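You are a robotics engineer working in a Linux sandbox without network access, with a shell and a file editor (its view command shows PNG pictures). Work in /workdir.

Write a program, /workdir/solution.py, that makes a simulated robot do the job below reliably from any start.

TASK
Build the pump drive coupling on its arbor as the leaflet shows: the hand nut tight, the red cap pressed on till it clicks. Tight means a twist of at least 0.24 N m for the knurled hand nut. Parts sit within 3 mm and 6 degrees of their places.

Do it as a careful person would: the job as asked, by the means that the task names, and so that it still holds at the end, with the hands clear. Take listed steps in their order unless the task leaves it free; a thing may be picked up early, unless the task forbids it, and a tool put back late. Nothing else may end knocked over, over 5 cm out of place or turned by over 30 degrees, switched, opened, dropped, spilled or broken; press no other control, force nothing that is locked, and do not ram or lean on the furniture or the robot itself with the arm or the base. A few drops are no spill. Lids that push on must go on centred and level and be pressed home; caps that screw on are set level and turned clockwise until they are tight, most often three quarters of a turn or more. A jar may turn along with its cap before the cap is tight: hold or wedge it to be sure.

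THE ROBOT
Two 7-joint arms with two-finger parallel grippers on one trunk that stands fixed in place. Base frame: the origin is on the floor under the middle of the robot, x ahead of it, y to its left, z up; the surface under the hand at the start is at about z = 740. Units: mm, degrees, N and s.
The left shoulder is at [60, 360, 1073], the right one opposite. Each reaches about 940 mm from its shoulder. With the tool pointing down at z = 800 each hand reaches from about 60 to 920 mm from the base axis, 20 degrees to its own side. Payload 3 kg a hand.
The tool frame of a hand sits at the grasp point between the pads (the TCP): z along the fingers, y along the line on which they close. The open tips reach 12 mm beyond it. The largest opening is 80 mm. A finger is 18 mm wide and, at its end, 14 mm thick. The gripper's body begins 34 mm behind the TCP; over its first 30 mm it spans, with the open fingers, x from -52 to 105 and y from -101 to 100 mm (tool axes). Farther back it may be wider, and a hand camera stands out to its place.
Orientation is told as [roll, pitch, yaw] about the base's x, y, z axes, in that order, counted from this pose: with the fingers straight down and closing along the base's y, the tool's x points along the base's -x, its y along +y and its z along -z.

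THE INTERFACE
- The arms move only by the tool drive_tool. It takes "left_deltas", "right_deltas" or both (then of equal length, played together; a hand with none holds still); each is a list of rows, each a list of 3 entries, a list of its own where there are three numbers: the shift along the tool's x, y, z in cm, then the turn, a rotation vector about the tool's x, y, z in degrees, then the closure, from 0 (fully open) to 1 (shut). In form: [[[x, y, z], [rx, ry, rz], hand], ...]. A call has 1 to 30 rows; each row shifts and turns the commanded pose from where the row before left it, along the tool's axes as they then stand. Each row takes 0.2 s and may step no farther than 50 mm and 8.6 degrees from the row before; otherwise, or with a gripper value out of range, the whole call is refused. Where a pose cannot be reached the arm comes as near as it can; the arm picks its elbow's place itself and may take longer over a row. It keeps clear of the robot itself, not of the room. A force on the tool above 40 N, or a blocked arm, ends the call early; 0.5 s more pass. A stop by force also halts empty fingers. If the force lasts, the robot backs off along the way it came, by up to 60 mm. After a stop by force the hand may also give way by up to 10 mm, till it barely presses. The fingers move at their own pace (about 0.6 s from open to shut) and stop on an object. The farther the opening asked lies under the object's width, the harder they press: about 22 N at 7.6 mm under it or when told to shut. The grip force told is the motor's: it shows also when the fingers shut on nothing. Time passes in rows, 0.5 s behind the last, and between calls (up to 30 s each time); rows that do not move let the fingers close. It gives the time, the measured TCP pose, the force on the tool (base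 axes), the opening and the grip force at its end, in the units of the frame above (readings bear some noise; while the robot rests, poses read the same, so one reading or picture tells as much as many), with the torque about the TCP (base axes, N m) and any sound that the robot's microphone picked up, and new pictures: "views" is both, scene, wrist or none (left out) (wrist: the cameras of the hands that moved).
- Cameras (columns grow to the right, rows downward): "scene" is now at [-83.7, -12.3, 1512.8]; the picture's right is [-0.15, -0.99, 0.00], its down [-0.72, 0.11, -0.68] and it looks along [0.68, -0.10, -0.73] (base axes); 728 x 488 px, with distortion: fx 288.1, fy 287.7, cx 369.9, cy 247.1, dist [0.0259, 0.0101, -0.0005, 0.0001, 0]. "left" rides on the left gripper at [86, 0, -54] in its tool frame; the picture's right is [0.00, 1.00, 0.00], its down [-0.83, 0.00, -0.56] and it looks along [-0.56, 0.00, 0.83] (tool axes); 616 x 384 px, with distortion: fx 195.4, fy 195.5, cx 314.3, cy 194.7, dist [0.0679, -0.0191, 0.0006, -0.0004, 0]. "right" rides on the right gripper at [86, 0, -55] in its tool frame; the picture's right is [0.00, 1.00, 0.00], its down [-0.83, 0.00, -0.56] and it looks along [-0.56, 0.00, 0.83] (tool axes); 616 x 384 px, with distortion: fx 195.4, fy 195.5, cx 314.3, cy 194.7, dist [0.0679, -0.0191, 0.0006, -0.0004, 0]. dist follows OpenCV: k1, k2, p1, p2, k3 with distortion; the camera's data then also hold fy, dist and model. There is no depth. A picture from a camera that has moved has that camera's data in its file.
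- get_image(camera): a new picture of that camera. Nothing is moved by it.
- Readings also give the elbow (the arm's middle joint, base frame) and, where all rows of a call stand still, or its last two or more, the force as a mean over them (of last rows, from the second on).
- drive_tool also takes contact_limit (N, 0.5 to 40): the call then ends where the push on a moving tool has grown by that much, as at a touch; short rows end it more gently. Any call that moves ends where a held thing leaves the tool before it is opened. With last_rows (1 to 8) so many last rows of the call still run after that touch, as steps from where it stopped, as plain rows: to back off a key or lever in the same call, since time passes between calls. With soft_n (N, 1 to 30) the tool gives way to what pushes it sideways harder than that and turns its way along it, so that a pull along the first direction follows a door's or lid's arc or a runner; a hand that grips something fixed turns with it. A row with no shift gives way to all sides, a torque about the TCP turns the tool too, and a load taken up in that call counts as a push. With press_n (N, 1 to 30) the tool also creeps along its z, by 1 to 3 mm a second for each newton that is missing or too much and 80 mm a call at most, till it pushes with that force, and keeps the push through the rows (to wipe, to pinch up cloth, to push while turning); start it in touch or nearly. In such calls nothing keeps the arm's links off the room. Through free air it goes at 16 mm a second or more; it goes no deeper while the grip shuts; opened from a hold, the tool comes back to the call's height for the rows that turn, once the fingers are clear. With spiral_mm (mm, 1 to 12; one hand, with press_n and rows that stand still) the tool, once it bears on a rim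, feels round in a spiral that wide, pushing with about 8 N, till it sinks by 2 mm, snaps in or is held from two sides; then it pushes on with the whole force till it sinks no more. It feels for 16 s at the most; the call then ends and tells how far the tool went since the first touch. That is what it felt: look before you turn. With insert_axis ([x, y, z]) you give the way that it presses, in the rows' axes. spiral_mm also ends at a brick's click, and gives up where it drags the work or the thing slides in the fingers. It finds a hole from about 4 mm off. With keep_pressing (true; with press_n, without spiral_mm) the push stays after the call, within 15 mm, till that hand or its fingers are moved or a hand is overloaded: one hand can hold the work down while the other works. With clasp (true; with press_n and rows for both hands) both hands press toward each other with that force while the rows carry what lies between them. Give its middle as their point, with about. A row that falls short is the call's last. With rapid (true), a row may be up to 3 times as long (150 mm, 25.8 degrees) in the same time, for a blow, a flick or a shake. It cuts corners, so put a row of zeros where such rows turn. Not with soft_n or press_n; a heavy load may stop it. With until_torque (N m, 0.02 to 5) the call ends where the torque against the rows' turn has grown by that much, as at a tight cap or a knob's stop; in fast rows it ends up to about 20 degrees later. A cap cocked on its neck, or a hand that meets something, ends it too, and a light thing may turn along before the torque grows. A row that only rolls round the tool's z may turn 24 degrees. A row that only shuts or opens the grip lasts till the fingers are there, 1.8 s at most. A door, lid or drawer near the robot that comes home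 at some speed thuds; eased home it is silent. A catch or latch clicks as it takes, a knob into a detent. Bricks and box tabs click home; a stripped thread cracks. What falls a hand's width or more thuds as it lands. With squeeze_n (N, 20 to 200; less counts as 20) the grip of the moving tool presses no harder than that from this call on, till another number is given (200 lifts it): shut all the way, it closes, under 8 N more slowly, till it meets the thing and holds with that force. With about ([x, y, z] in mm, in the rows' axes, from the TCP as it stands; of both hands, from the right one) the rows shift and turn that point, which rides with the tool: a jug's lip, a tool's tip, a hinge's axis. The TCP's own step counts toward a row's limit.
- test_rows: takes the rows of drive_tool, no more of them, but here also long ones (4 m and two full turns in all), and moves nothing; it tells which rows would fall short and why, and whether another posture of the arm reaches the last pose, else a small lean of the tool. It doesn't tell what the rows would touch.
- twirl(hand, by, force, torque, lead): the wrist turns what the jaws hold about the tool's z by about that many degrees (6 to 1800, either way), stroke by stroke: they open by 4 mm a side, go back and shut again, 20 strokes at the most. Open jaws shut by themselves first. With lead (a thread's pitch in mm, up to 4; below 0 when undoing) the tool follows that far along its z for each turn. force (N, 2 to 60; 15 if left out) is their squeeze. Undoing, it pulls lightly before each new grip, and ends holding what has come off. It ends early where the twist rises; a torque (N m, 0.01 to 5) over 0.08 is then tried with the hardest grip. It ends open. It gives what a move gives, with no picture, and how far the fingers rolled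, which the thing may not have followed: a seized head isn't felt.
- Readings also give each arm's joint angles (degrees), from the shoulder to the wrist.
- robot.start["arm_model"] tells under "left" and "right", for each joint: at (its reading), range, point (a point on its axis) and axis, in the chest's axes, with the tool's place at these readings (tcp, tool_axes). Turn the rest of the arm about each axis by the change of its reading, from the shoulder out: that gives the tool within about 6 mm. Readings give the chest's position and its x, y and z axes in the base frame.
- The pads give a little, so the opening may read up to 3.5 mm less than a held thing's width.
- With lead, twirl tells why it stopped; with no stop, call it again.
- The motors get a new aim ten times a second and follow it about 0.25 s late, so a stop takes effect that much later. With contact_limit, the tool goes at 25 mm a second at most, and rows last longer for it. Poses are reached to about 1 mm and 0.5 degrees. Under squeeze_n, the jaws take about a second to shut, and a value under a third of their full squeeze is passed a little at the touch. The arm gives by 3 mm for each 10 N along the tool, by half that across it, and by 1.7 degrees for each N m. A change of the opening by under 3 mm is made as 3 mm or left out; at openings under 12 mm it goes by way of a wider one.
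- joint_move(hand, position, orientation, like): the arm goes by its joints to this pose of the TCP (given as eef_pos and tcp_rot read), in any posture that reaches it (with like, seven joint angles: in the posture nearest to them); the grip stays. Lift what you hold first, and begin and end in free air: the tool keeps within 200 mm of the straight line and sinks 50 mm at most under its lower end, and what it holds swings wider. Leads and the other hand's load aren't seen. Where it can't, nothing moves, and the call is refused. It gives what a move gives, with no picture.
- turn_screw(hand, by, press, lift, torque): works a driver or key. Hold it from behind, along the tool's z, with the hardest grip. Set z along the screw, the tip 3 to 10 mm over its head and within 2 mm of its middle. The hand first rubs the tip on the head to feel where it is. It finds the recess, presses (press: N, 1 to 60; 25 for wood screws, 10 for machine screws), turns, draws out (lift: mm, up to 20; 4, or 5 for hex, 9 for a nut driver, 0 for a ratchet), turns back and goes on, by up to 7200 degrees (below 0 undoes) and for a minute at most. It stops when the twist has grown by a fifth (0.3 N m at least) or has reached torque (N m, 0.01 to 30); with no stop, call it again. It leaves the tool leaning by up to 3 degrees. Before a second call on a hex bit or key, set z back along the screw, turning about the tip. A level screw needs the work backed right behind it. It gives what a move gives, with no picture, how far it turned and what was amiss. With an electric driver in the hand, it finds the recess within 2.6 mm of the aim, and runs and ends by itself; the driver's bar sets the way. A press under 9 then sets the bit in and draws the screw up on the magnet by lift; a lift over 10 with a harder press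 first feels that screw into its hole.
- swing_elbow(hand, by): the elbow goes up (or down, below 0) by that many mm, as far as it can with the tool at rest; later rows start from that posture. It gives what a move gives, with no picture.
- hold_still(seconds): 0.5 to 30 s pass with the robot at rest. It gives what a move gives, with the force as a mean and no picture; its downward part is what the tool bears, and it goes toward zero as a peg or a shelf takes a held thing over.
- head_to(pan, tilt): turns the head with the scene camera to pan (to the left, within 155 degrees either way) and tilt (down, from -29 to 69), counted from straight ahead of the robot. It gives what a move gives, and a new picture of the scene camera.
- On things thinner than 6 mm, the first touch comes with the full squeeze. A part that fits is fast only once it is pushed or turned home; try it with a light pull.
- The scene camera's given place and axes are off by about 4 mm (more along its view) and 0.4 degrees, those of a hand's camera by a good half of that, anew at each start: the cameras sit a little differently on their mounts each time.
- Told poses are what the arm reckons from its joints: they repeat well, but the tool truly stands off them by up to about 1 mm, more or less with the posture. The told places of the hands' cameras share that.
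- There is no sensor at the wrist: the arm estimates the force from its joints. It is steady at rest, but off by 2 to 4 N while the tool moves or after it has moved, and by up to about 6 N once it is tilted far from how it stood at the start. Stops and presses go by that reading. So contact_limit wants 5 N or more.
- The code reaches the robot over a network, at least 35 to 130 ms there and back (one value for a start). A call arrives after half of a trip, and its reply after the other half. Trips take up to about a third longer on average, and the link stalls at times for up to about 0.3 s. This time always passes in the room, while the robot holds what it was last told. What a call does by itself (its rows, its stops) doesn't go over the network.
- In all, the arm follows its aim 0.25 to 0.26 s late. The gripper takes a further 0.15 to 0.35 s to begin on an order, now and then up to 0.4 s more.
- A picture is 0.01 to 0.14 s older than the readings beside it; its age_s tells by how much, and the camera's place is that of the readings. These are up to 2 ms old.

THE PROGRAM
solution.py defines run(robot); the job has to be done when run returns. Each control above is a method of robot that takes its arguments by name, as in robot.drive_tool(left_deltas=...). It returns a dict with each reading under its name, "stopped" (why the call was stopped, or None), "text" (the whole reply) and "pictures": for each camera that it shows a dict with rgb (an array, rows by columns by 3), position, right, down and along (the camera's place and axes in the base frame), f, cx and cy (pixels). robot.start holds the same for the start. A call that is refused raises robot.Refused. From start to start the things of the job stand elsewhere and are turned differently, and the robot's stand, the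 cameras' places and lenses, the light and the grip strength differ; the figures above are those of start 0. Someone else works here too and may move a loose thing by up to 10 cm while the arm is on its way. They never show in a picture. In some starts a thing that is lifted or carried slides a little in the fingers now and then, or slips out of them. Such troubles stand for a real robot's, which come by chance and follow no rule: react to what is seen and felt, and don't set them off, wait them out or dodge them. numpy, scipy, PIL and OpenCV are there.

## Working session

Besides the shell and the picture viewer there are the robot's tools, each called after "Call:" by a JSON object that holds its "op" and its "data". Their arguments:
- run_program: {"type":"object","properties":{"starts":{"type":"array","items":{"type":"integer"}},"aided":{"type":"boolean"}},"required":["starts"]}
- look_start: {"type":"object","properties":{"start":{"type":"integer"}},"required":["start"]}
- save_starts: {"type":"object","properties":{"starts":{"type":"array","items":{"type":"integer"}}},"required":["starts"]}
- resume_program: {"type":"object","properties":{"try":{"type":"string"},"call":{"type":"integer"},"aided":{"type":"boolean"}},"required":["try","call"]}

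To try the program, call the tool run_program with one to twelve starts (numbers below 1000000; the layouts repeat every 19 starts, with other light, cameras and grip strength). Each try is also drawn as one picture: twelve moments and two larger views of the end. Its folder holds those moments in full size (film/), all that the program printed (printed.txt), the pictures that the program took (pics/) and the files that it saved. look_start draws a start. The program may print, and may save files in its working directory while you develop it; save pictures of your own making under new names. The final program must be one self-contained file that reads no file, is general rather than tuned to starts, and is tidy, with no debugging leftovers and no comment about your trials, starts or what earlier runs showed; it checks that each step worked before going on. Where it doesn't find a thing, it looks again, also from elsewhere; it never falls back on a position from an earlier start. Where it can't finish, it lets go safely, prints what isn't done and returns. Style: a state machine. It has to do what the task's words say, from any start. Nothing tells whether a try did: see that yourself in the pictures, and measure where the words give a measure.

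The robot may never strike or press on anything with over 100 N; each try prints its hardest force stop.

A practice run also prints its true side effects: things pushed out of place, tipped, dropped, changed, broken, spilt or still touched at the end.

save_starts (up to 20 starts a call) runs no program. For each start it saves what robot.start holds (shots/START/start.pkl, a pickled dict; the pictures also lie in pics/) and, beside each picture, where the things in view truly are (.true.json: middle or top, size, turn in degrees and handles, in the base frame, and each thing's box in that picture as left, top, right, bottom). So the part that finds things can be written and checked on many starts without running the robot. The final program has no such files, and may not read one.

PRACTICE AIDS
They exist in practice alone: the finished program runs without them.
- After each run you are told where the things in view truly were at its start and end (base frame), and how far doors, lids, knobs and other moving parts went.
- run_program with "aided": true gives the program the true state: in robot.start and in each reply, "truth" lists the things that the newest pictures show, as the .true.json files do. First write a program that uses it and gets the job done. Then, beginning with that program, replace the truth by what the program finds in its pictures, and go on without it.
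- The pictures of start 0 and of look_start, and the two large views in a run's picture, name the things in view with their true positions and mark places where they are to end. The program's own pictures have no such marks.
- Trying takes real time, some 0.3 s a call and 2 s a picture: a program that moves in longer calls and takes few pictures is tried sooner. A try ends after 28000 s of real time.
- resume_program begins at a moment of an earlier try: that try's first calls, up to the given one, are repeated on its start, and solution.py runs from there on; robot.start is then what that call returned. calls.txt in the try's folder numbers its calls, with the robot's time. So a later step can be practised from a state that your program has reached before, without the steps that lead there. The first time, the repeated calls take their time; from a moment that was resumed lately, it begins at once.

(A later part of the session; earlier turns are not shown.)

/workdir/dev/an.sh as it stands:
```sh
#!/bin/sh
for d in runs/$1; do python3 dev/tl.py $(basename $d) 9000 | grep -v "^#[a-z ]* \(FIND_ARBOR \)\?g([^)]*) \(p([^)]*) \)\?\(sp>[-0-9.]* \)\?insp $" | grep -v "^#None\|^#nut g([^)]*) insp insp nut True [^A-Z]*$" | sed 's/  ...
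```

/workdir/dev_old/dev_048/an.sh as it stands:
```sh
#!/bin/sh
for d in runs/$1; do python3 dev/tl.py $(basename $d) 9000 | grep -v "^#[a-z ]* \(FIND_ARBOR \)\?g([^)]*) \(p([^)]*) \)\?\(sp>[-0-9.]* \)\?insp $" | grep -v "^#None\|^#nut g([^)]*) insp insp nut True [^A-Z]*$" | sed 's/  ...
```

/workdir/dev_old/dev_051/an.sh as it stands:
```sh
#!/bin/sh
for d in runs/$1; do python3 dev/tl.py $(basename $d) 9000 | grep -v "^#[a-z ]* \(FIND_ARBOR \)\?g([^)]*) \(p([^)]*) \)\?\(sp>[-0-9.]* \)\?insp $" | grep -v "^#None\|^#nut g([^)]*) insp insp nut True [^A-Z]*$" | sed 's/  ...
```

Call:
{"op": "run_program", "data": {"starts": [175,176,177,178,179,180,181,182,183,184,185,186], "aided": true}}

```text
start 175: the program ran to its end; ended at 1372 s after 501 calls; force stops 0; side effects: none; picture: runs/052_start175/film.png
truly, at the start (base frame, mm): drive pin middle [719.0, 180.0, 762.0], turned -37.0 degrees; coupling bush middle [572.0, -118.0, 757.0], turned -76.0 degrees; drive pin middle [750.0, 131.0, 762.0], turned 53.0 degrees; coupling bush middle [539.0, -266.0, 757.0], turned 163.0 degrees; drive pin middle [658.0, 387.0, 762.0], turned 76.0 degrees; coupling bush middle [757.0, 23.0, 757.0], turned 163.0 degrees; drive pin middle [504.0, 196.0, 762.0], turned 38.0 degrees; coupling bush middle [673.0, -108.0, 757.0], turned -180.0 degrees; square-bore drive hub middle [424.0, 341.0, 753.0], turned 13.0 degrees; spacer collar middle [664.0, 474.0, 745.0], turned 152.0 degrees; pump-side hub middle [449.0, 70.0, 756.0], turned 163.0 degrees; thrust washer middle [649.0, -250.0, 754.0], turned -92.0 degrees; knurled hand nut middle [499.0, -75.0, 748.0], turned 156.0 degrees; thread guard cap middle [668.0, 344.0, 747.0], turned 13.0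 degrees; washer stand middle [649.0, -250.0, 746.0], turned -92.0 degrees
truly, at the end (base frame, mm): drive pin middle [609.0, 59.0, 788.0], turned -88.0 degrees; coupling bush middle [661.0, 59.0, 793.0], turned 14.0 degrees; drive pin middle [609.0, 111.0, 788.0], turned -137.0 degrees; coupling bush middle [609.0, 111.0, 793.0], turned -121.0 degrees; drive pin middle [661.0, 111.0, 788.0], turned 145.0 degrees; coupling bush middle [609.0, 59.0, 793.0], turned -167.0 degrees; coupling bush middle [661.0, 111.0, 793.0], turned 21.0 degrees; square-bore drive hub middle [635.0, 85.0, 777.0], turned 0.0 degrees; pump-side hub middle [635.0, 85.0, 816.0], turned 179.0 degrees; thrust washer middle [635.0, 84.0, 834.0], turned 9.0 degrees; knurled hand nut middle [635.0, 85.0, 844.0], turned 94.0 degrees; thread guard cap middle [635.0, 85.0, 863.0], turned -59.0 degrees
The pump hub could not be taken where it was seen; looking again.
The coupling is built.

start 176: the program ran to its end; ended at 1071 s after 384 calls; force stops 0; side effects: none; picture: runs/052_start176/film.png
truly, at the start (base frame, mm): drive pin middle [679.0, 366.0, 762.0], turned -130.0 degrees; coupling bush middle [741.0, -248.0, 757.0], turned -156.0 degrees; drive pin middle [740.0, 118.0, 762.0], turned 80.0 degrees; coupling bush middle [783.0, -197.0, 757.0], turned -94.0 degrees; drive pin middle [745.0, -123.0, 762.0], turned 57.0 degrees; coupling bush middle [633.0, -435.0, 757.0], turned 70.0 degrees; drive pin middle [745.0, -41.0, 762.0], turned 15.0 degrees; coupling bush middle [737.0, -411.0, 757.0], turned -102.0 degrees; square-bore drive hub middle [577.0, 214.0, 753.0], turned 35.0 degrees; spacer collar middle [524.0, -41.0, 745.0], turned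 164.0 degrees; pump-side hub middle [616.0, -214.0, 756.0], turned 163.0 degrees; thrust washer middle [582.0, -361.0, 754.0], turned -92.0 degrees; knurled hand nut middle [461.0, -113.0, 748.0], turned 132.0 degrees; thread guard cap middle [759.0, 56.0, 747.0], turned -173.0 degrees; washer stand middle [582.0, -361.0, 746.0], turned -92.0 degrees; pin rack middle [725.0, 240.0, 750.0], turned -90.0 degrees
truly, at the end (base frame, mm): drive pin middle [661.0, 11.0, 788.0], turned -58.0 degrees; coupling bush middle [609.0, 11.0, 793.0], turned -66.0 degrees; drive pin middle [609.0, -42.0, 788.0], turned 59.0 degrees; coupling bush middle [609.0, -41.0, 793.0], turned 101.0 degrees; coupling bush middle [661.0, -41.0, 793.0], turned -16.0 degrees; drive pin middle [609.0, 11.0, 788.0], turned -11.0 degrees; coupling bush middle [661.0, 11.0, 793.0], turned -121.0 degrees; square-bore drive hub middle [635.0, -15.0, 777.0], turned 1.0 degrees; pump-side hub middle [635.0, -15.0, 816.0], turned 179.0 degrees; thrust washer middle [635.0, -16.0, 834.0], turned -20.0 degrees; knurled hand nut middle [635.0, -15.0, 844.0], turned 45.0 degrees; thread guard cap middle [635.0, -15.0, 863.0], turned 122.0 degrees
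The coupling is built.

start 177: the program ran to its end; ended at 977 s after 410 calls; force stops 0; side effects: none; picture: runs/052_start177/film.png
truly, at the start (base frame, mm): drive pin middle [650.0, 279.0, 762.0], turned -104.0 degrees; coupling bush middle [543.0, 19.0, 757.0], turned 41.0 degrees; drive pin middle [765.0, 6.0, 762.0], turned 105.0 degrees; coupling bush middle [531.0, -52.0, 757.0], turned -46.0 degrees; drive pin middle [822.0, 208.0, 762.0], turned -9.0 degrees; coupling bush middle [711.0, -275.0, 757.0], turned 63.0 degrees; drive pin middle [490.0, -62.0, 762.0], turned -140.0 degrees; coupling bush middle [804.0, -374.0, 757.0], turned 0.0 degrees; square-bore drive hub middle [614.0, 135.0, 753.0], turned -87.0 degrees; spacer collar middle [482.0, 1.0, 745.0], turned 98.0 degrees; pump-side hub middle [575.0, -215.0, 756.0], turned 72.0 degrees; thrust washer middle [545.0, -347.0, 754.0], turned -73.0 degrees; knurled hand nut middle [752.0, -196.0, 748.0], turned -91.0 degrees; thread guard cap middle [578.0, 232.0, 747.0], turned -81.0 degrees; washer stand middle [545.0, -347.0, 746.0], turned -73.0 degrees; pin rack middle [725.0, 190.0, 750.0], turned -90.0 degrees
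truly, at the end (base frame, mm): drive pin middle [608.0, -91.0, 788.0], turned -177.0 degrees; coupling bush middle [609.0, -39.0, 793.0], turned 35.0 degrees; coupling bush middle [661.0, -39.0, 793.0], turned -126.0 degrees; drive pin middle [609.0, -38.0, 788.0], turned -40.0 degrees; coupling bush middle [661.0, -91.0, 793.0], turned -17.0 degrees; drive pin middle [661.0, -39.0, 788.0], turned -89.0 degrees; coupling bush middle [609.0, -91.0, 793.0], turned 157.0 degrees; square-bore drive hub middle [635.0, -65.0, 777.0], turned 89.0 degrees; pump-side hub middle [635.0, -65.0, 816.0], turned 89.0 degrees; thrust washer middle [635.0, -65.0, 834.0], turned -11.0 degrees; knurled hand nut middle [635.0, -65.0, 844.0], turned -93.0 degrees; thread guard cap middle [635.0, -65.0, 863.0], turned -95.0 degrees
The coupling is built.

start 178: the simulator could not run this start; take another

start 179: the program ran to its end; ended at 1197 s after 518 calls; force stops 0; side effects: none; picture: runs/052_start179/film.png
truly, at the start (base frame, mm): drive pin middle [892.0, 210.0, 762.0], turned 112.0 degrees; coupling bush middle [781.0, -26.0, 757.0], turned -125.0 degrees; drive pin middle [674.0, 110.0, 762.0], turned -8.0 degrees; coupling bush middle [725.0, -18.0, 757.0], turned 39.0 degrees; drive pin middle [516.0, 276.0, 762.0], turned -106.0 degrees; coupling bush middle [494.0, -100.0, 757.0], turned 15.0 degrees; drive pin middle [628.0, 92.0, 762.0], turned -161.0 degrees; coupling bush middle [688.0, -462.0, 757.0], turned 98.0 degrees; square-bore drive hub middle [488.0, 144.0, 753.0], turned 108.0 degrees; spacer collar middle [539.0, -23.0, 745.0], turned 11.0 degrees; pump-side hub middle [694.0, -284.0, 756.0], turned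 29.0 degrees; thrust washer middle [487.0, -377.0, 754.0], turned -53.0 degrees; knurled hand nut middle [512.0, -218.0, 748.0], turned -158.0 degrees; thread guard cap middle [592.0, 87.0, 747.0], turned 140.0 degrees; washer stand middle [487.0, -377.0, 746.0], turned -53.0 degrees; pin rack middle [725.0, 190.0, 750.0], turned -90.0 degrees
truly, at the end (base frame, mm): drive pin middle [609.0, -38.0, 788.0], turned 71.0 degrees; coupling bush middle [609.0, -39.0, 793.0], turned -139.0 degrees; drive pin middle [661.0, -91.0, 788.0], turned 141.0 degrees; coupling bush middle [609.0, -91.0, 793.0], turned 85.0 degrees; drive pin middle [608.0, -91.0, 788.0], turned -173.0 degrees; coupling bush middle [661.0, -39.0, 793.0], turned 27.0 degrees; drive pin middle [662.0, -39.0, 788.0], turned 93.0 degrees; coupling bush middle [661.0, -91.0, 793.0], turned 29.0 degrees; square-bore drive hub middle [635.0, -65.0, 777.0], turned -1.0 degrees; pump-side hub middle [635.0, -65.0, 816.0], turned 90.0 degrees; thrust washer middle [635.0, -65.0, 834.0], turned 11.0 degrees; knurled hand nut middle [635.0, -65.0, 844.0], turned 137.0 degrees; thread guard cap middle [635.0, -65.0, 863.0], turned 119.0 degrees
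The bush has slipped out of the fingers; looking for it.
The bush could not be taken where it was seen; looking again.
The coupling is built.

start 180: the program ran to its end; ended at 1266 s after 469 calls; force stops 0; side effects: none; picture: runs/052_start180/film.png
truly, at the start (base frame, mm): drive pin middle [635.0, 257.0, 762.0], turned -137.0 degrees; coupling bush middle [770.0, -58.0, 757.0], turned -99.0 degrees; drive pin middle [645.0, 210.0, 762.0], turned -146.0 degrees; coupling bush middle [647.0, -369.0, 757.0], turned 47.0 degrees; drive pin middle [773.0, 111.0, 762.0], turned 70.0 degrees; coupling bush middle [857.0, -340.0, 757.0], turned 39.0 degrees; drive pin middle [730.0, 118.0, 762.0], turned 138.0 degrees; coupling bush middle [575.0, -291.0, 757.0], turned -18.0 degrees; square-bore drive hub middle [549.0, 430.0, 753.0], turned 69.0 degrees; spacer collar middle [488.0, 125.0, 745.0], turned -130.0 degrees; pump-side hub middle [465.0, -83.0, 756.0], turned -135.0 degrees; thrust washer middle [675.0, -261.0, 754.0], turned -116.0 degrees; knurled hand nut middle [824.0, -173.0, 748.0], turned -64.0 degrees; thread guard cap middle [807.0, 382.0, 747.0], turned 99.0 degrees; washer stand middle [675.0, -261.0, 746.0], turned -116.0 degrees; pin rack middle [725.0, 340.0, 750.0], turned -90.0 degrees
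truly, at the end (base frame, mm): drive pin middle [662.0, 112.0, 788.0], turned -49.0 degrees; coupling bush middle [661.0, 112.0, 793.0], turned 156.0 degrees; coupling bush middle [609.0, 112.0, 793.0], turned 142.0 degrees; drive pin middle [609.0, 112.0, 788.0], turned 7.0 degrees; coupling bush middle [609.0, 59.0, 793.0], turned 98.0 degrees; drive pin middle [609.0, 60.0, 788.0], turned 125.0 degrees; coupling bush middle [661.0, 59.0, 793.0], turned -97.0 degrees; square-bore drive hub middle [635.0, 86.0, 777.0], turned 0.0 degrees; pump-side hub middle [635.0, 85.0, 816.0], turned -90.0 degrees; thrust washer middle [634.0, 85.0, 834.0], turned -12.0 degrees; knurled hand nut middle [635.0, 85.0, 844.0], turned -131.0 degrees; thread guard cap middle [635.0, 85.0, 863.0], turned 64.0 degrees
The bush could not be taken where it was seen; looking again.
The bush has slipped out of the fingers; looking for it.
The nut has slipped out of the fingers; looking for it.
The coupling is built.

start 181: the program ran to its end; ended at 1420 s after 512 calls; force stops 0; side effects: none; picture: runs/052_start181/film.png
truly, at the start (base frame, mm): drive pin middle [583.0, 212.0, 762.0], turned 166.0 degrees; coupling bush middle [544.0, -478.0, 757.0], turned -148.0 degrees; drive pin middle [460.0, 114.0, 762.0], turned 124.0 degrees; coupling bush middle [765.0, -173.0, 757.0], turned -26.0 degrees; drive pin middle [768.0, -44.0, 762.0], turned -138.0 degrees; coupling bush middle [760.0, -410.0, 757.0], turned 132.0 degrees; drive pin middle [608.0, 61.0, 762.0], turned 136.0 degrees; coupling bush middle [736.0, -467.0, 757.0], turned 122.0 degrees; square-bore drive hub middle [471.0, -72.0, 753.0], turned -95.0 degrees; spacer collar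 middle [538.0, 191.0, 745.0], turned -89.0 degrees; pump-side hub middle [678.0, -282.0, 756.0], turned -161.0 degrees; thrust washer middle [610.0, -447.0, 754.0], turned -91.0 degrees; knurled hand nut middle [566.0, -254.0, 748.0], turned 36.0 degrees; thread guard cap middle [498.0, 274.0, 747.0], turned -100.0 degrees; washer stand middle [610.0, -447.0, 746.0], turned -91.0 degrees; inlet dust cap middle [565.0, 460.0, 748.0], turned -90.0 degrees
truly, at the end (base frame, mm): drive pin middle [609.0, -89.0, 788.0], turned 16.0 degrees; coupling bush middle [609.0, -141.0, 793.0], turned 178.0 degrees; coupling bush middle [661.0, -88.0, 793.0], turned -106.0 degrees; drive pin middle [661.0, -141.0, 788.0], turned 11.0 degrees; coupling bush middle [609.0, -89.0, 793.0], turned 148.0 degrees; drive pin middle [661.0, -89.0, 788.0], turned 98.0 degrees; coupling bush middle [661.0, -141.0, 793.0], turned 42.0 degrees; square-bore drive hub middle [635.0, -115.0, 777.0], turned -91.0 degrees; pump-side hub middle [635.0, -115.0, 816.0], turned -179.0 degrees; thrust washer middle [635.0, -116.0, 834.0], turned 13.0 degrees; knurled hand nut middle [635.0, -115.0, 844.0], turned -2.0 degrees; thread guard cap middle [635.0, -115.0, 863.0], turned 169.0 degrees
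The pin has slipped out of the fingers; looking for it.
The bush has slipped out of the fingers; looking for it.
The coupling is built.

start 182: the program ran to its end; ended at 901 s after 390 calls; force stops 0; side effects: none; picture: runs/052_start182/film.png
truly, at the start (base frame, mm): drive pin middle [704.0, -29.0, 762.0], turned 41.0 degrees; coupling bush middle [769.0, -358.0, 757.0], turned 140.0 degrees; drive pin middle [470.0, 168.0, 762.0], turned 115.0 degrees; coupling bush middle [488.0, -398.0, 757.0], turned -65.0 degrees; drive pin middle [479.0, 120.0, 762.0], turned 13.0 degrees; coupling bush middle [548.0, -100.0, 757.0], turned -122.0 degrees; drive pin middle [743.0, -39.0, 762.0], turned -3.0 degrees; coupling bush middle [634.0, -130.0, 757.0], turned -106.0 degrees; square-bore drive hub middle [612.0, 173.0, 753.0], turned -67.0 degrees; spacer collar middle [536.0, 297.0, 745.0], turned -18.0 degrees; pump-side hub middle [701.0, -240.0, 756.0], turned 91.0 degrees; thrust washer middle [600.0, -324.0, 754.0], turned -89.0 degrees; knurled hand nut middle [706.0, -382.0, 748.0], turned 7.0 degrees; thread guard cap middle [447.0, -50.0, 747.0], turned -125.0 degrees; pin rack middle [725.0, 240.0, 750.0], turned -90.0 degrees; washer stand middle [600.0, -324.0, 746.0], turned -89.0 degrees
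truly, at the end (base frame, mm): drive pin middle [609.0, -41.0, 788.0], turned 75.0 degrees; coupling bush middle [609.0, -41.0, 793.0], turned -75.0 degrees; coupling bush middle [662.0, -41.0, 793.0], turned -163.0 degrees; drive pin middle [661.0, 11.0, 788.0], turned 114.0 degrees; drive pin middle [609.0, 11.0, 788.0], turned -12.0 degrees; coupling bush middle [609.0, 11.0, 793.0], turned -87.0 degrees; square-bore drive hub middle [635.0, -15.0, 777.0], turned -90.0 degrees; spacer collar middle [635.0, -15.0, 795.0], turned -89.0 degrees; pump-side hub middle [635.0, -15.0, 816.0], turned 91.0 degrees; thrust washer middle [635.0, -15.0, 834.0], turned 15.0 degrees; knurled hand nut middle [635.0, -15.0, 844.0], turned -14.0 degrees; thread guard cap middle [635.0, -15.0, 863.0], turned -129.0 degrees
The bush could not be taken where it was seen; looking again.
The coupling is built.

start 183: the program ran to its end; ended at 1161 s after 422 calls; force stops 0; side effects: none; picture: runs/052_start183/film.png
truly, at the start (base frame, mm): drive pin middle [530.0, 139.0, 762.0], turned 31.0 degrees; coupling bush middle [769.0, 14.0, 757.0], turned -113.0 degrees; drive pin middle [663.0, 320.0, 762.0], turned 142.0 degrees; coupling bush middle [706.0, -284.0, 757.0], turned 126.0 degrees; drive pin middle [669.0, -103.0, 762.0], turned -137.0 degrees; coupling bush middle [883.0, -338.0, 757.0], turned -160.0 degrees; drive pin middle [770.0, 335.0, 762.0], turned -8.0 degrees; coupling bush middle [781.0, -288.0, 757.0], turned -108.0 degrees; square-bore drive hub middle [466.0, 15.0, 753.0], turned 65.0 degrees; spacer collar middle [840.0, 255.0, 745.0], turned 27.0 degrees; pump-side hub middle [602.0, -198.0, 756.0], turned 31.0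 degrees; thrust washer middle [506.0, -327.0, 754.0], turned -68.0 degrees; knurled hand nut middle [735.0, -152.0, 748.0], turned -122.0 degrees; thread guard cap middle [647.0, 149.0, 747.0], turned 102.0 degrees; pin rack middle [725.0, 240.0, 750.0], turned -90.0 degrees; washer stand middle [506.0, -327.0, 746.0], turned -68.0 degrees
truly, at the end (base frame, mm): coupling bush middle [609.0, -41.0, 793.0], turned -79.0 degrees; drive pin middle [609.0, -41.0, 788.0], turned 62.0 degrees; coupling bush middle [661.0, -41.0, 793.0], turned 65.0 degrees; drive pin middle [608.0, 12.0, 788.0], turned -91.0 degrees; coupling bush middle [608.0, 11.0, 793.0], turned 86.0 degrees; drive pin middle [661.0, 12.0, 788.0], turned -178.0 degrees; coupling bush middle [661.0, 12.0, 793.0], turned 132.0 degrees; square-bore drive hub middle [635.0, -14.0, 777.0], turned 0.0 degrees; pump-side hub middle [635.0, -15.0, 816.0], turned -179.0 degrees; thrust washer middle [636.0, -15.0, 834.0], turned 16.0 degrees; knurled hand nut middle [635.0, -15.0, 844.0], turned -101.0 degrees; thread guard cap middle [635.0, -15.0, 863.0], turned 148.0 degrees
The coupling is built.

start 184: the program ran to its end; ended at 902 s after 385 calls; force stops 0; side effects: none; picture: runs/052_start184/film.png
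truly, at the start (base frame, mm): drive pin middle [604.0, 165.0, 762.0], turned -94.0 degrees; coupling bush middle [652.0, -508.0, 757.0], turned 112.0 degrees; drive pin middle [724.0, 254.0, 762.0], turned -11.0 degrees; coupling bush middle [836.0, -330.0, 757.0], turned -161.0 degrees; drive pin middle [703.0, 51.0, 762.0], turned 105.0 degrees; coupling bush middle [663.0, -424.0, 757.0], turned 119.0 degrees; drive pin middle [944.0, 265.0, 762.0], turned 176.0 degrees; coupling bush middle [856.0, -451.0, 757.0], turned -130.0 degrees; square-bore drive hub middle [521.0, 38.0, 753.0], turned 163.0 degrees; spacer collar middle [686.0, 386.0, 745.0], turned 132.0 degrees; pump-side hub middle [740.0, -214.0, 756.0], turned -129.0 degrees; thrust washer middle [498.0, -351.0, 754.0], turned -74.0 degrees; knurled hand nut middle [798.0, -49.0, 748.0], turned 24.0 degrees; thread guard cap middle [847.0, 76.0, 747.0], turned 50.0 degrees; washer stand middle [498.0, -351.0, 746.0], turned -74.0 degrees; inlet dust cap middle [615.0, 510.0, 748.0], turned -90.0 degrees
truly, at the end (base frame, mm): drive pin middle [711.0, -91.0, 788.0], turned 25.0 degrees; coupling bush middle [711.0, -39.0, 793.0], turned 158.0 degrees; drive pin middle [659.0, -91.0, 788.0], turned -165.0 degrees; coupling bush middle [659.0, -39.0, 793.0], turned -165.0 degrees; drive pin middle [711.0, -39.0, 788.0], turned -117.0 degrees; coupling bush middle [711.0, -91.0, 793.0], turned 19.0 degrees; drive pin middle [659.0, -38.0, 788.0], turned 135.0 degrees; coupling bush middle [659.0, -91.0, 793.0], turned -60.0 degrees; square-bore drive hub middle [685.0, -65.0, 777.0], turned 180.0 degrees; pump-side hub middle [685.0, -65.0, 816.0], turned -91.0 degrees; knurled hand nut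 middle [685.0, -65.0, 844.0], turned -163.0 degrees; thread guard cap middle [685.0, -65.0, 863.0], turned 81.0 degrees
The coupling is built.

start 185: the program ran to its end; ended at 1312 s after 460 calls; force stops 0; side effects: none; picture: runs/052_start185/film.png
truly, at the start (base frame, mm): drive pin middle [598.0, 249.0, 762.0], turned 0.0 degrees; coupling bush middle [604.0, -311.0, 757.0], turned -33.0 degrees; drive pin middle [557.0, 193.0, 762.0], turned 49.0 degrees; coupling bush middle [749.0, -92.0, 757.0], turned 58.0 degrees; drive pin middle [764.0, 25.0, 762.0], turned -1.0 degrees; coupling bush middle [703.0, -422.0, 757.0], turned 88.0 degrees; drive pin middle [500.0, 372.0, 762.0], turned 55.0 degrees; coupling bush middle [681.0, -230.0, 757.0], turned -159.0 degrees; square-bore drive hub middle [824.0, 344.0, 753.0], turned -101.0 degrees; spacer collar middle [449.0, 206.0, 745.0], turned -87.0 degrees; pump-side hub middle [778.0, -309.0, 756.0], turned -5.0 degrees; thrust washer middle [597.0, -176.0, 754.0], turned -98.0 degrees; knurled hand nut middle [524.0, 22.0, 748.0], turned -84.0 degrees; thread guard cap middle [777.0, 78.0, 747.0], turned 91.0 degrees; washer stand middle [597.0, -176.0, 746.0], turned -98.0 degrees; pin rack middle [725.0, 290.0, 750.0], turned -90.0 degrees
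truly, at the end (base frame, mm): drive pin middle [608.0, 10.0, 788.0], turned -92.0 degrees; coupling bush middle [660.0, 9.0, 793.0], turned -119.0 degrees; drive pin middle [662.0, 61.0, 788.0], turned 139.0 degrees; coupling bush middle [609.0, 62.0, 793.0], turned 51.0 degrees; drive pin middle [609.0, 62.0, 788.0], turned -53.0 degrees; coupling bush middle [662.0, 61.0, 793.0], turned 78.0 degrees; coupling bush middle [608.0, 10.0, 793.0], turned -114.0 degrees; square-bore drive hub middle [635.0, 35.0, 777.0], turned 180.0 degrees; pump-side hub middle [635.0, 35.0, 816.0], turned -2.0 degrees; thrust washer middle [636.0, 35.0, 834.0], turned -15.0 degrees; knurled hand nut middle [635.0, 35.0, 844.0], turned 101.0 degrees; thread guard cap middle [635.0, 35.0, 863.0], turned 36.0 degrees
The bush has slipped out of the fingers; looking for it.
The nut has slipped out of the fingers; looking for it.
The coupling is built.

start 186: the program ran to its end; ended at 1188 s after 455 calls; force stops 0; side effects: none; picture: runs/052_start186/film.png
truly, at the start (base frame, mm): drive pin middle [792.0, 210.0, 762.0], turned 116.0 degrees; coupling bush middle [947.0, -373.0, 757.0], turned 55.0 degrees; drive pin middle [599.0, 58.0, 762.0], turned 175.0 degrees; coupling bush middle [772.0, -88.0, 757.0], turned -95.0 degrees; drive pin middle [658.0, 37.0, 762.0], turned 34.0 degrees; coupling bush middle [782.0, -398.0, 757.0], turned 39.0 degrees; drive pin middle [621.0, 210.0, 762.0], turned 173.0 degrees; coupling bush middle [633.0, -304.0, 757.0], turned -100.0 degrees; square-bore drive hub middle [430.0, 45.0, 753.0], turned -76.0 degrees; spacer collar middle [427.0, 156.0, 745.0], turned -160.0 degrees; pump-side hub middle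 [487.0, -281.0, 756.0], turned -149.0 degrees; thrust washer middle [578.0, -457.0, 754.0], turned -85.0 degrees; knurled hand nut middle [760.0, -160.0, 748.0], turned -105.0 degrees; thread guard cap middle [783.0, 140.0, 747.0], turned -88.0 degrees; inlet dust cap middle [565.0, 460.0, 748.0], turned -90.0 degrees; inlet dust cap middle [625.0, 460.0, 748.0], turned -90.0 degrees
truly, at the end (base frame, mm): coupling bush middle [609.0, -141.0, 793.0], turned 122.0 degrees; drive pin middle [662.0, -89.0, 788.0], turned 122.0 degrees; coupling bush middle [609.0, -88.0, 793.0], turned -120.0 degrees; drive pin middle [661.0, -142.0, 788.0], turned -146.0 degrees; coupling bush middle [662.0, -89.0, 793.0], turned -1.0 degrees; drive pin middle [609.0, -88.0, 788.0], turned 22.0 degrees; coupling bush middle [661.0, -141.0, 793.0], turned -179.0 degrees; square-bore drive hub middle [635.0, -115.0, 777.0], turned -92.0 degrees; pump-side hub middle [635.0, -115.0, 816.0], turned -89.0 degrees; thrust washer middle [635.0, -114.0, 834.0], turned -12.0 degrees; knurled hand nut middle [635.0, -115.0, 844.0], turned -127.0 degrees; thread guard cap middle [635.0, -115.0, 863.0], turned -65.0 degrees
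The drive hub could not be taken where it was seen; looking again.
The coupling is built.
```

```bash
cd /workdir; dev/an.sh '052*' 700; for d in runs/052*; do [ -f $d/log.txt ] && { echo $d; grep "  stroke" $d/log.txt | tail -2; grep -c snap $d/log.txt; }; done
```

```text
052_start175 
#pump hub g(l y-110 t45 c11) close(0.12 e[22.0, 55.3, -0.6]) MISS SURVEY g(l y-130 t45 c11) p(t45) insp 
#nut g(r y80 t0 c2) insp insp nut False [-0.29 -0.26 96.17] 0.57 err [1.8 -0.6 0.] tilt 0 insp nut False [-0.33 -0.32 96.16] 0.57 err [1.6 -0.7 -0.2] tilt  insp nut False [0.2 -0.1 96.01] 0.63 err [-0.6 0. -0.2] tilt 0 insp nut True [0.26 -0.07 95.98] 0.65 err [-0.5 -0. -0.1] tilt 0 
#cap g(l y0 t0 c3) off [-0.1 -1.4 -5.] 5.39 insp 
052_start176 
#cap g(l y-10 t0 c8) off [0.5 -0.5 -7.] 7.4 insp 
052_start177 
#pin g(r y180 t15 c13) close(0.54 e[2.1, -0.8, -0.5]) ih([4.97 0.11 -1.05] -0.04 0.8 31 err [3. -1.2 -1.3] tilt 0) insp 
#pin g(l y-50 t15 c10) sp>1.6 insp(z1.96 s0.81 n173 t[0.0]) 
#pin g(l y-180 t15 c15) close(0.53 e[-2.1, -0.6, -0.5]) sp>-1.3 insp 
#cap g(l y-60 t0 c4) sp>2.2 off [-0.8 0.5 -5.5] 6.01 insp 
052_start178 
#drive hub FIND_ARBOR
NOSNAP
052_start179 
#collar g(r y10 t0 c14) ih([-0.02 -0.87 -3.17] 0.45 0.96 119 err [1.3 0.4 0.9] tilt 0) insp 
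#pin g(r y160 t15 c10) ih([0.82 0.11 -20.9] -0.13 0.91 37 err [0.1 -0.1 -0.1] tilt 1) insp 
#pin g(r y180 t15 c12) close(0.52 e[-0.4, 0.4, -0.5]) insp 
#pin g(l y-60 t15 c9) ih([-0.02 0.61 -19.05] -0.12 0.75 37 err [0.6 0.5 0.3] tilt 1) insp 
#pin g(l y-180 t15 c25) ih([1.23 0.66 -22.77] -0.15 0.75 40 err [-1. 0.7 -2.6] tilt 0) sp>-1.1 insp 
#bush g(l y-190 t15 c20) drop RECOVER LOST SURVEY s(0.73 e1 t90) T(bush [735, 11, 752] 90) STUDY st(l90 0.87 e[-0.3 -0.5 -0.3] t90) g(l y-107 t-15 c70) grip short [-0.49 0.05 3.93] [-0.8 1.3 -1.2] stopped in row  MISS SURVEY s(0.54 e0 t90) STUDY st(l90 0.54 e[-0.7 -1.6 -0.3] t90) g(l y-107 t-15 c74) STAGE set down [401.94 -2.05 761.95] -46.64 55.36 STUDY st(l0 0.83 e[-0.4 0.3 -0.5] t0) g(l y-90 t30 c10) p(t30) insp 
#cap g(l y-70 t0 c4) off [0. -0.5 -4.8] 5.03 insp 
052_start180 
#pin g(l y-60 t15 c8) ih([0.44 0.03 -18.6] -0.17 0.72 35 err [0.8 0.9 -0.8] tilt 1) insp 
#bush g(l y-170 t30 c15) close(0.09 e[23.8, -59.8, -0.5]) MISS SURVEY g(l y-170 t30 c14) p(t30) drop RECOVER LOST SURVEY g(l y-200 t15 c16) insp 
#nut g(r y30 t0 c8) drop LOST SURVEY STUDY st(l0 0.71 e[-0.7 1.3 -0.1] t0) g(r y90 t0 c7) insp insp nut True [0.11 -0.26 95.9] 0.75 err [-0.7 1. -0.4] tilt 0 
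#cap g(l y-40 t0 c6) sp>1.6 off [-0.2 -0.2 -6.4] 6.83 insp 
052_start181 
#pin g(r y90 t15 c11) drop RECOVER LOST SURVEY s(0.71 e1 t90) T(pin [435, 96, 746] 90) g(r y180 t15 c12) insp 
#pin STUDY st(l90 0.75 e[0.4 0.9 -0.1] t90) g(l y32 t45 c18) close(0.48 e[-1.2, 1.2, -0.1]) p(t-45) insp 
#bush g(r y30 t15 c8) drop RECOVER LOST SURVEY s(0.73 e2 t90) T(bush [652, -224, 752] 90) g(r y50 t15 c8) insp 
#bush STUDY st(l90 0.76 e[-1.6 -1.2 -0.3] t90) g(r y-71 t22 c135) STAGE set down [410.97 11.62 755.54] 46.64 22.0 STUDY st(l90 0.8 e[1. -0.3 -0.3] t90) g(l y-44 t45 c18) p(t-45) ih([5.69 -0.17 2.55] -0.37 0.8 87 err [4.9 2.9 1.6] tilt 180) sp>36.3 insp 
#pump hub g(r y110 t30 c12) p(t30) ih([-0.31 1.69 -7.33] -0.52 0.69 324 err [-2. -2. -0.9] tilt 0 yaw -1.5) insp 
#washer g(r y0 t0 c9) ih([1.84 2.04 -4.73] 0.25 0.68 94 err [-2.5 -0.3 -1.1] tilt 0) insp 
#cap g(l y-60 t15 c7) off [0.8 0.6 -6.2] 6.28 insp 
052_start182 
#bush g(r y40 t15 c10) close(0.0 e[-31.8, -54.7, -0.5]) MISS SURVEY g(r y50 t30 c11) p(t30) insp 
#bush g(r y10 t15 c12) ih([1.54 0.13 -0.13] -0.0 0.74 72 err [0.3 3.6 -0.2] tilt 0) insp 
#bush g(r y100 t15 c10) ih([0.46 -0.95 -0.43] -0.01 0.78 86 err [-0.9 3.5 -0.4] tilt 0) insp 
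#bush g(r y50 t0 c17) close(0.84 e[1.2, 3.2, -0.5]) insp 
#cap g(r y80 t0 c4) off [0. 0.7 -4.3] 4.64 insp 
052_start183 
#pin g(l y-130 t15 c11) close(0.44 e[1.4, 0.7, -0.5]) sp>-1.7 insp 
#pin STUDY st(l0 0.85 e[1.4 0.5 -0.5] t0) g(l y-40 t15 c9) insp 
#cap g(l y-120 t0 c4) off [0.6 0.3 -5.9] 6.24 insp 
052_start184 
#pin g(r y180 t15 c13) sp>2.8 sp>2.4 insp 
#pin g(l y-200 t45 c48) close(0.59 e[4.1, 0.0, -0.5]) p(t45) ih([4.91 0.39 -2.98] -0.23 0.72 25 err [0.3 1.2 -2.9] tilt 0) insp 
#cap g(l y-180 t30 c16) p(t30) off [-0.4 -0.7 -7.8] 7.97 insp 
052_start185 
#bush g(r y60 t30 c10) p(t30) drop RECOVER LOST SURVEY s(0.68 e0 t90) T(bush [744, -22, 752] 90) g(r y140 t30 c10) p(t30) insp 
#bush STUDY st(l90 0.8 e[-1. 0.4 -0.3] t90) g(l y-128 t-15 c63) STAGE set down [396.97 151.87 766.41] -31.7 55.66 STUDY st(l0 0.93 e[0.4 -0. -0.5] t0) g(l y-80 t30 c9) p(t30) insp 
#nut g(l y-30 t0 c3) drop RECOVER LOST SURVEY STUDY st(l0 0.84 e[0.2 0. -0.1] t0) g(l y-30 t0 c6) insp insp nut True [-0.49 -0.21 96.12] 0.59 err [0.1 -0.1 -0.] tilt 0 
#cap g(l y-20 t0 c8) sp>2.0 off [0.1 -0.4 -5.5] 5.62 insp 
052_start186 
#drive hub FIND_ARBOR g(r y110 t45 c13) close(0.05 e[86.4, 33.9, -0.4]) MISS SURVEY g(r y100 t45 c13) p(t45) insp 
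#pin g(r y150 t15 c10) close(0.54 e[1.0, 1.8, -0.5]) ih([0.01 1.35 -3.08] 0.01 0.76 45 err [1.6 0.9 -3.8] tilt 0) sp>-2.1 insp 
#bush g(r y100 t15 c9) ih([0.89 0.74 -1.32] 0.11 0.77 70 err [0.9 3.5 -2.] tilt 0) insp 
#bush !! TEST right hand : row 4 (row 4: joint 2, 7 at its end (1 is at the shoulder); short by 35 !! TEST right hand : row 4 (row 4: joint 2, 7 at its end (1 is at the shoulder); short by 30 !! TEST right hand : row 5 (row 5: joint 2, 7 at its end (1 is at the shoulder); short by 47 !! TEST right hand : row 5 (row 5: joint 2, 7 at its end (1 is at the shoulder); short by 42 !! TEST right hand : row 5 (row 5: joint 2, 7 at its end (1 is at the shoulder); short by 11 !! TEST right hand : row 5 (row 5: joint 2, 7 at its end (1 is at the shoulder); short by 36 !! TEST right hand : row 5 (row 5: joint 2, 7 at its end (1 is at the shoulder); short by 11 !! TEST right hand : row 5 (row 5: joint 2,
#cap g(l y-170 t15 c10) off [-0.9 -0.6 -4.8] 5.31 insp 
runs/052_start175
  stroke 17.6 95.73 34.6 [-0.2  2.5 -1. ] [-0.34 -0.07  0.13]
  stroke 19.02 95.73 34.6 [-0.4 -0.5 -2.1] [-0.09 -0.31 -0.09]
2
runs/052_start176
  stroke 0.5 96.16 34.7 [0.2 0.  1. ] [ 0.07 -0.29 -0.17]
  stroke 0.5 96.16 34.7 [ 1.  -2.1  0. ] [ 0.39 -0.11  0.11]
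2
runs/052_start177
  stroke 1.63 96.14 35.3 [-0.8  0.4  2.7] [ 0.13 -0.61 -0.31]
  stroke 15.53 96.14 34.1 [-2.8 -0.9  2.3] [ 0.25 -0.61 -0.07]
2
runs/052_start178
0
runs/052_start179
  stroke -0.24 95.98 34.6 [-0.9 -0.2  0.1] [0.49 0.37 0.16]
  stroke 0.36 95.99 34.6 [-0.7 -0.8 -0.5] [0.33 0.4  0.  ]
2
runs/052_start180
  stroke 8.26 95.85 34.1 [ 0.4 -1.5  2.2] [ 0.04  0.3  -0.08]
  stroke 3.56 95.85 34.1 [0.9 2.  0.7] [-0.2   0.23 -0.55]
2
runs/052_start181
  stroke 11.98 95.89 34.2 [ 2.2 -2.1  0.6] [0.09 0.   0.03]
  stroke 11.97 95.89 34.4 [-0.2 -2.2  1.5] [ 0.18 -0.14  0.05]
2
runs/052_start182
  stroke 0.07 96.3 34.2 [-0.9  1.  -0.6] [ 0.35 -0.36 -0.18]
  stroke 0.58 96.3 34.1 [0.2 0.9 0.3] [ 0.03  0.48 -0.27]
2
runs/052_start183
  stroke 0.01 96.08 34.4 [1.4 1.9 0.5] [-0.16 -0.21  0.14]
  stroke 0.11 96.08 34.4 [0.2 0.  1. ] [-0.17  0.24  0.38]
2
runs/052_start184
  stroke 1.26 96.19 34.9 [0.2 0.3 1.9] [ 0.61 -0.26 -0.08]
  stroke 3.06 96.19 35.3 [-3.  -1.   1.1] [ 0.37 -0.47 -0.01]
2
runs/052_start185
  stroke 9.99 96.18 34.0 [ 3.2  0.8 -0.1] [-0.28  0.46  0.26]
  stroke 3.4 96.18 34.0 [1.5 1.7 1.2] [-0.48  0.47 -0.39]
2
runs/052_start186
  stroke 0.82 95.79 35.1 [ 2.2  1.  -2.4] [ 0.05 -0.16 -0.75]
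  stroke 16.02 95.79 34.0 [ 0.8 -0.4 -1.8] [-0.07 -0.12 -0.44]
2
```

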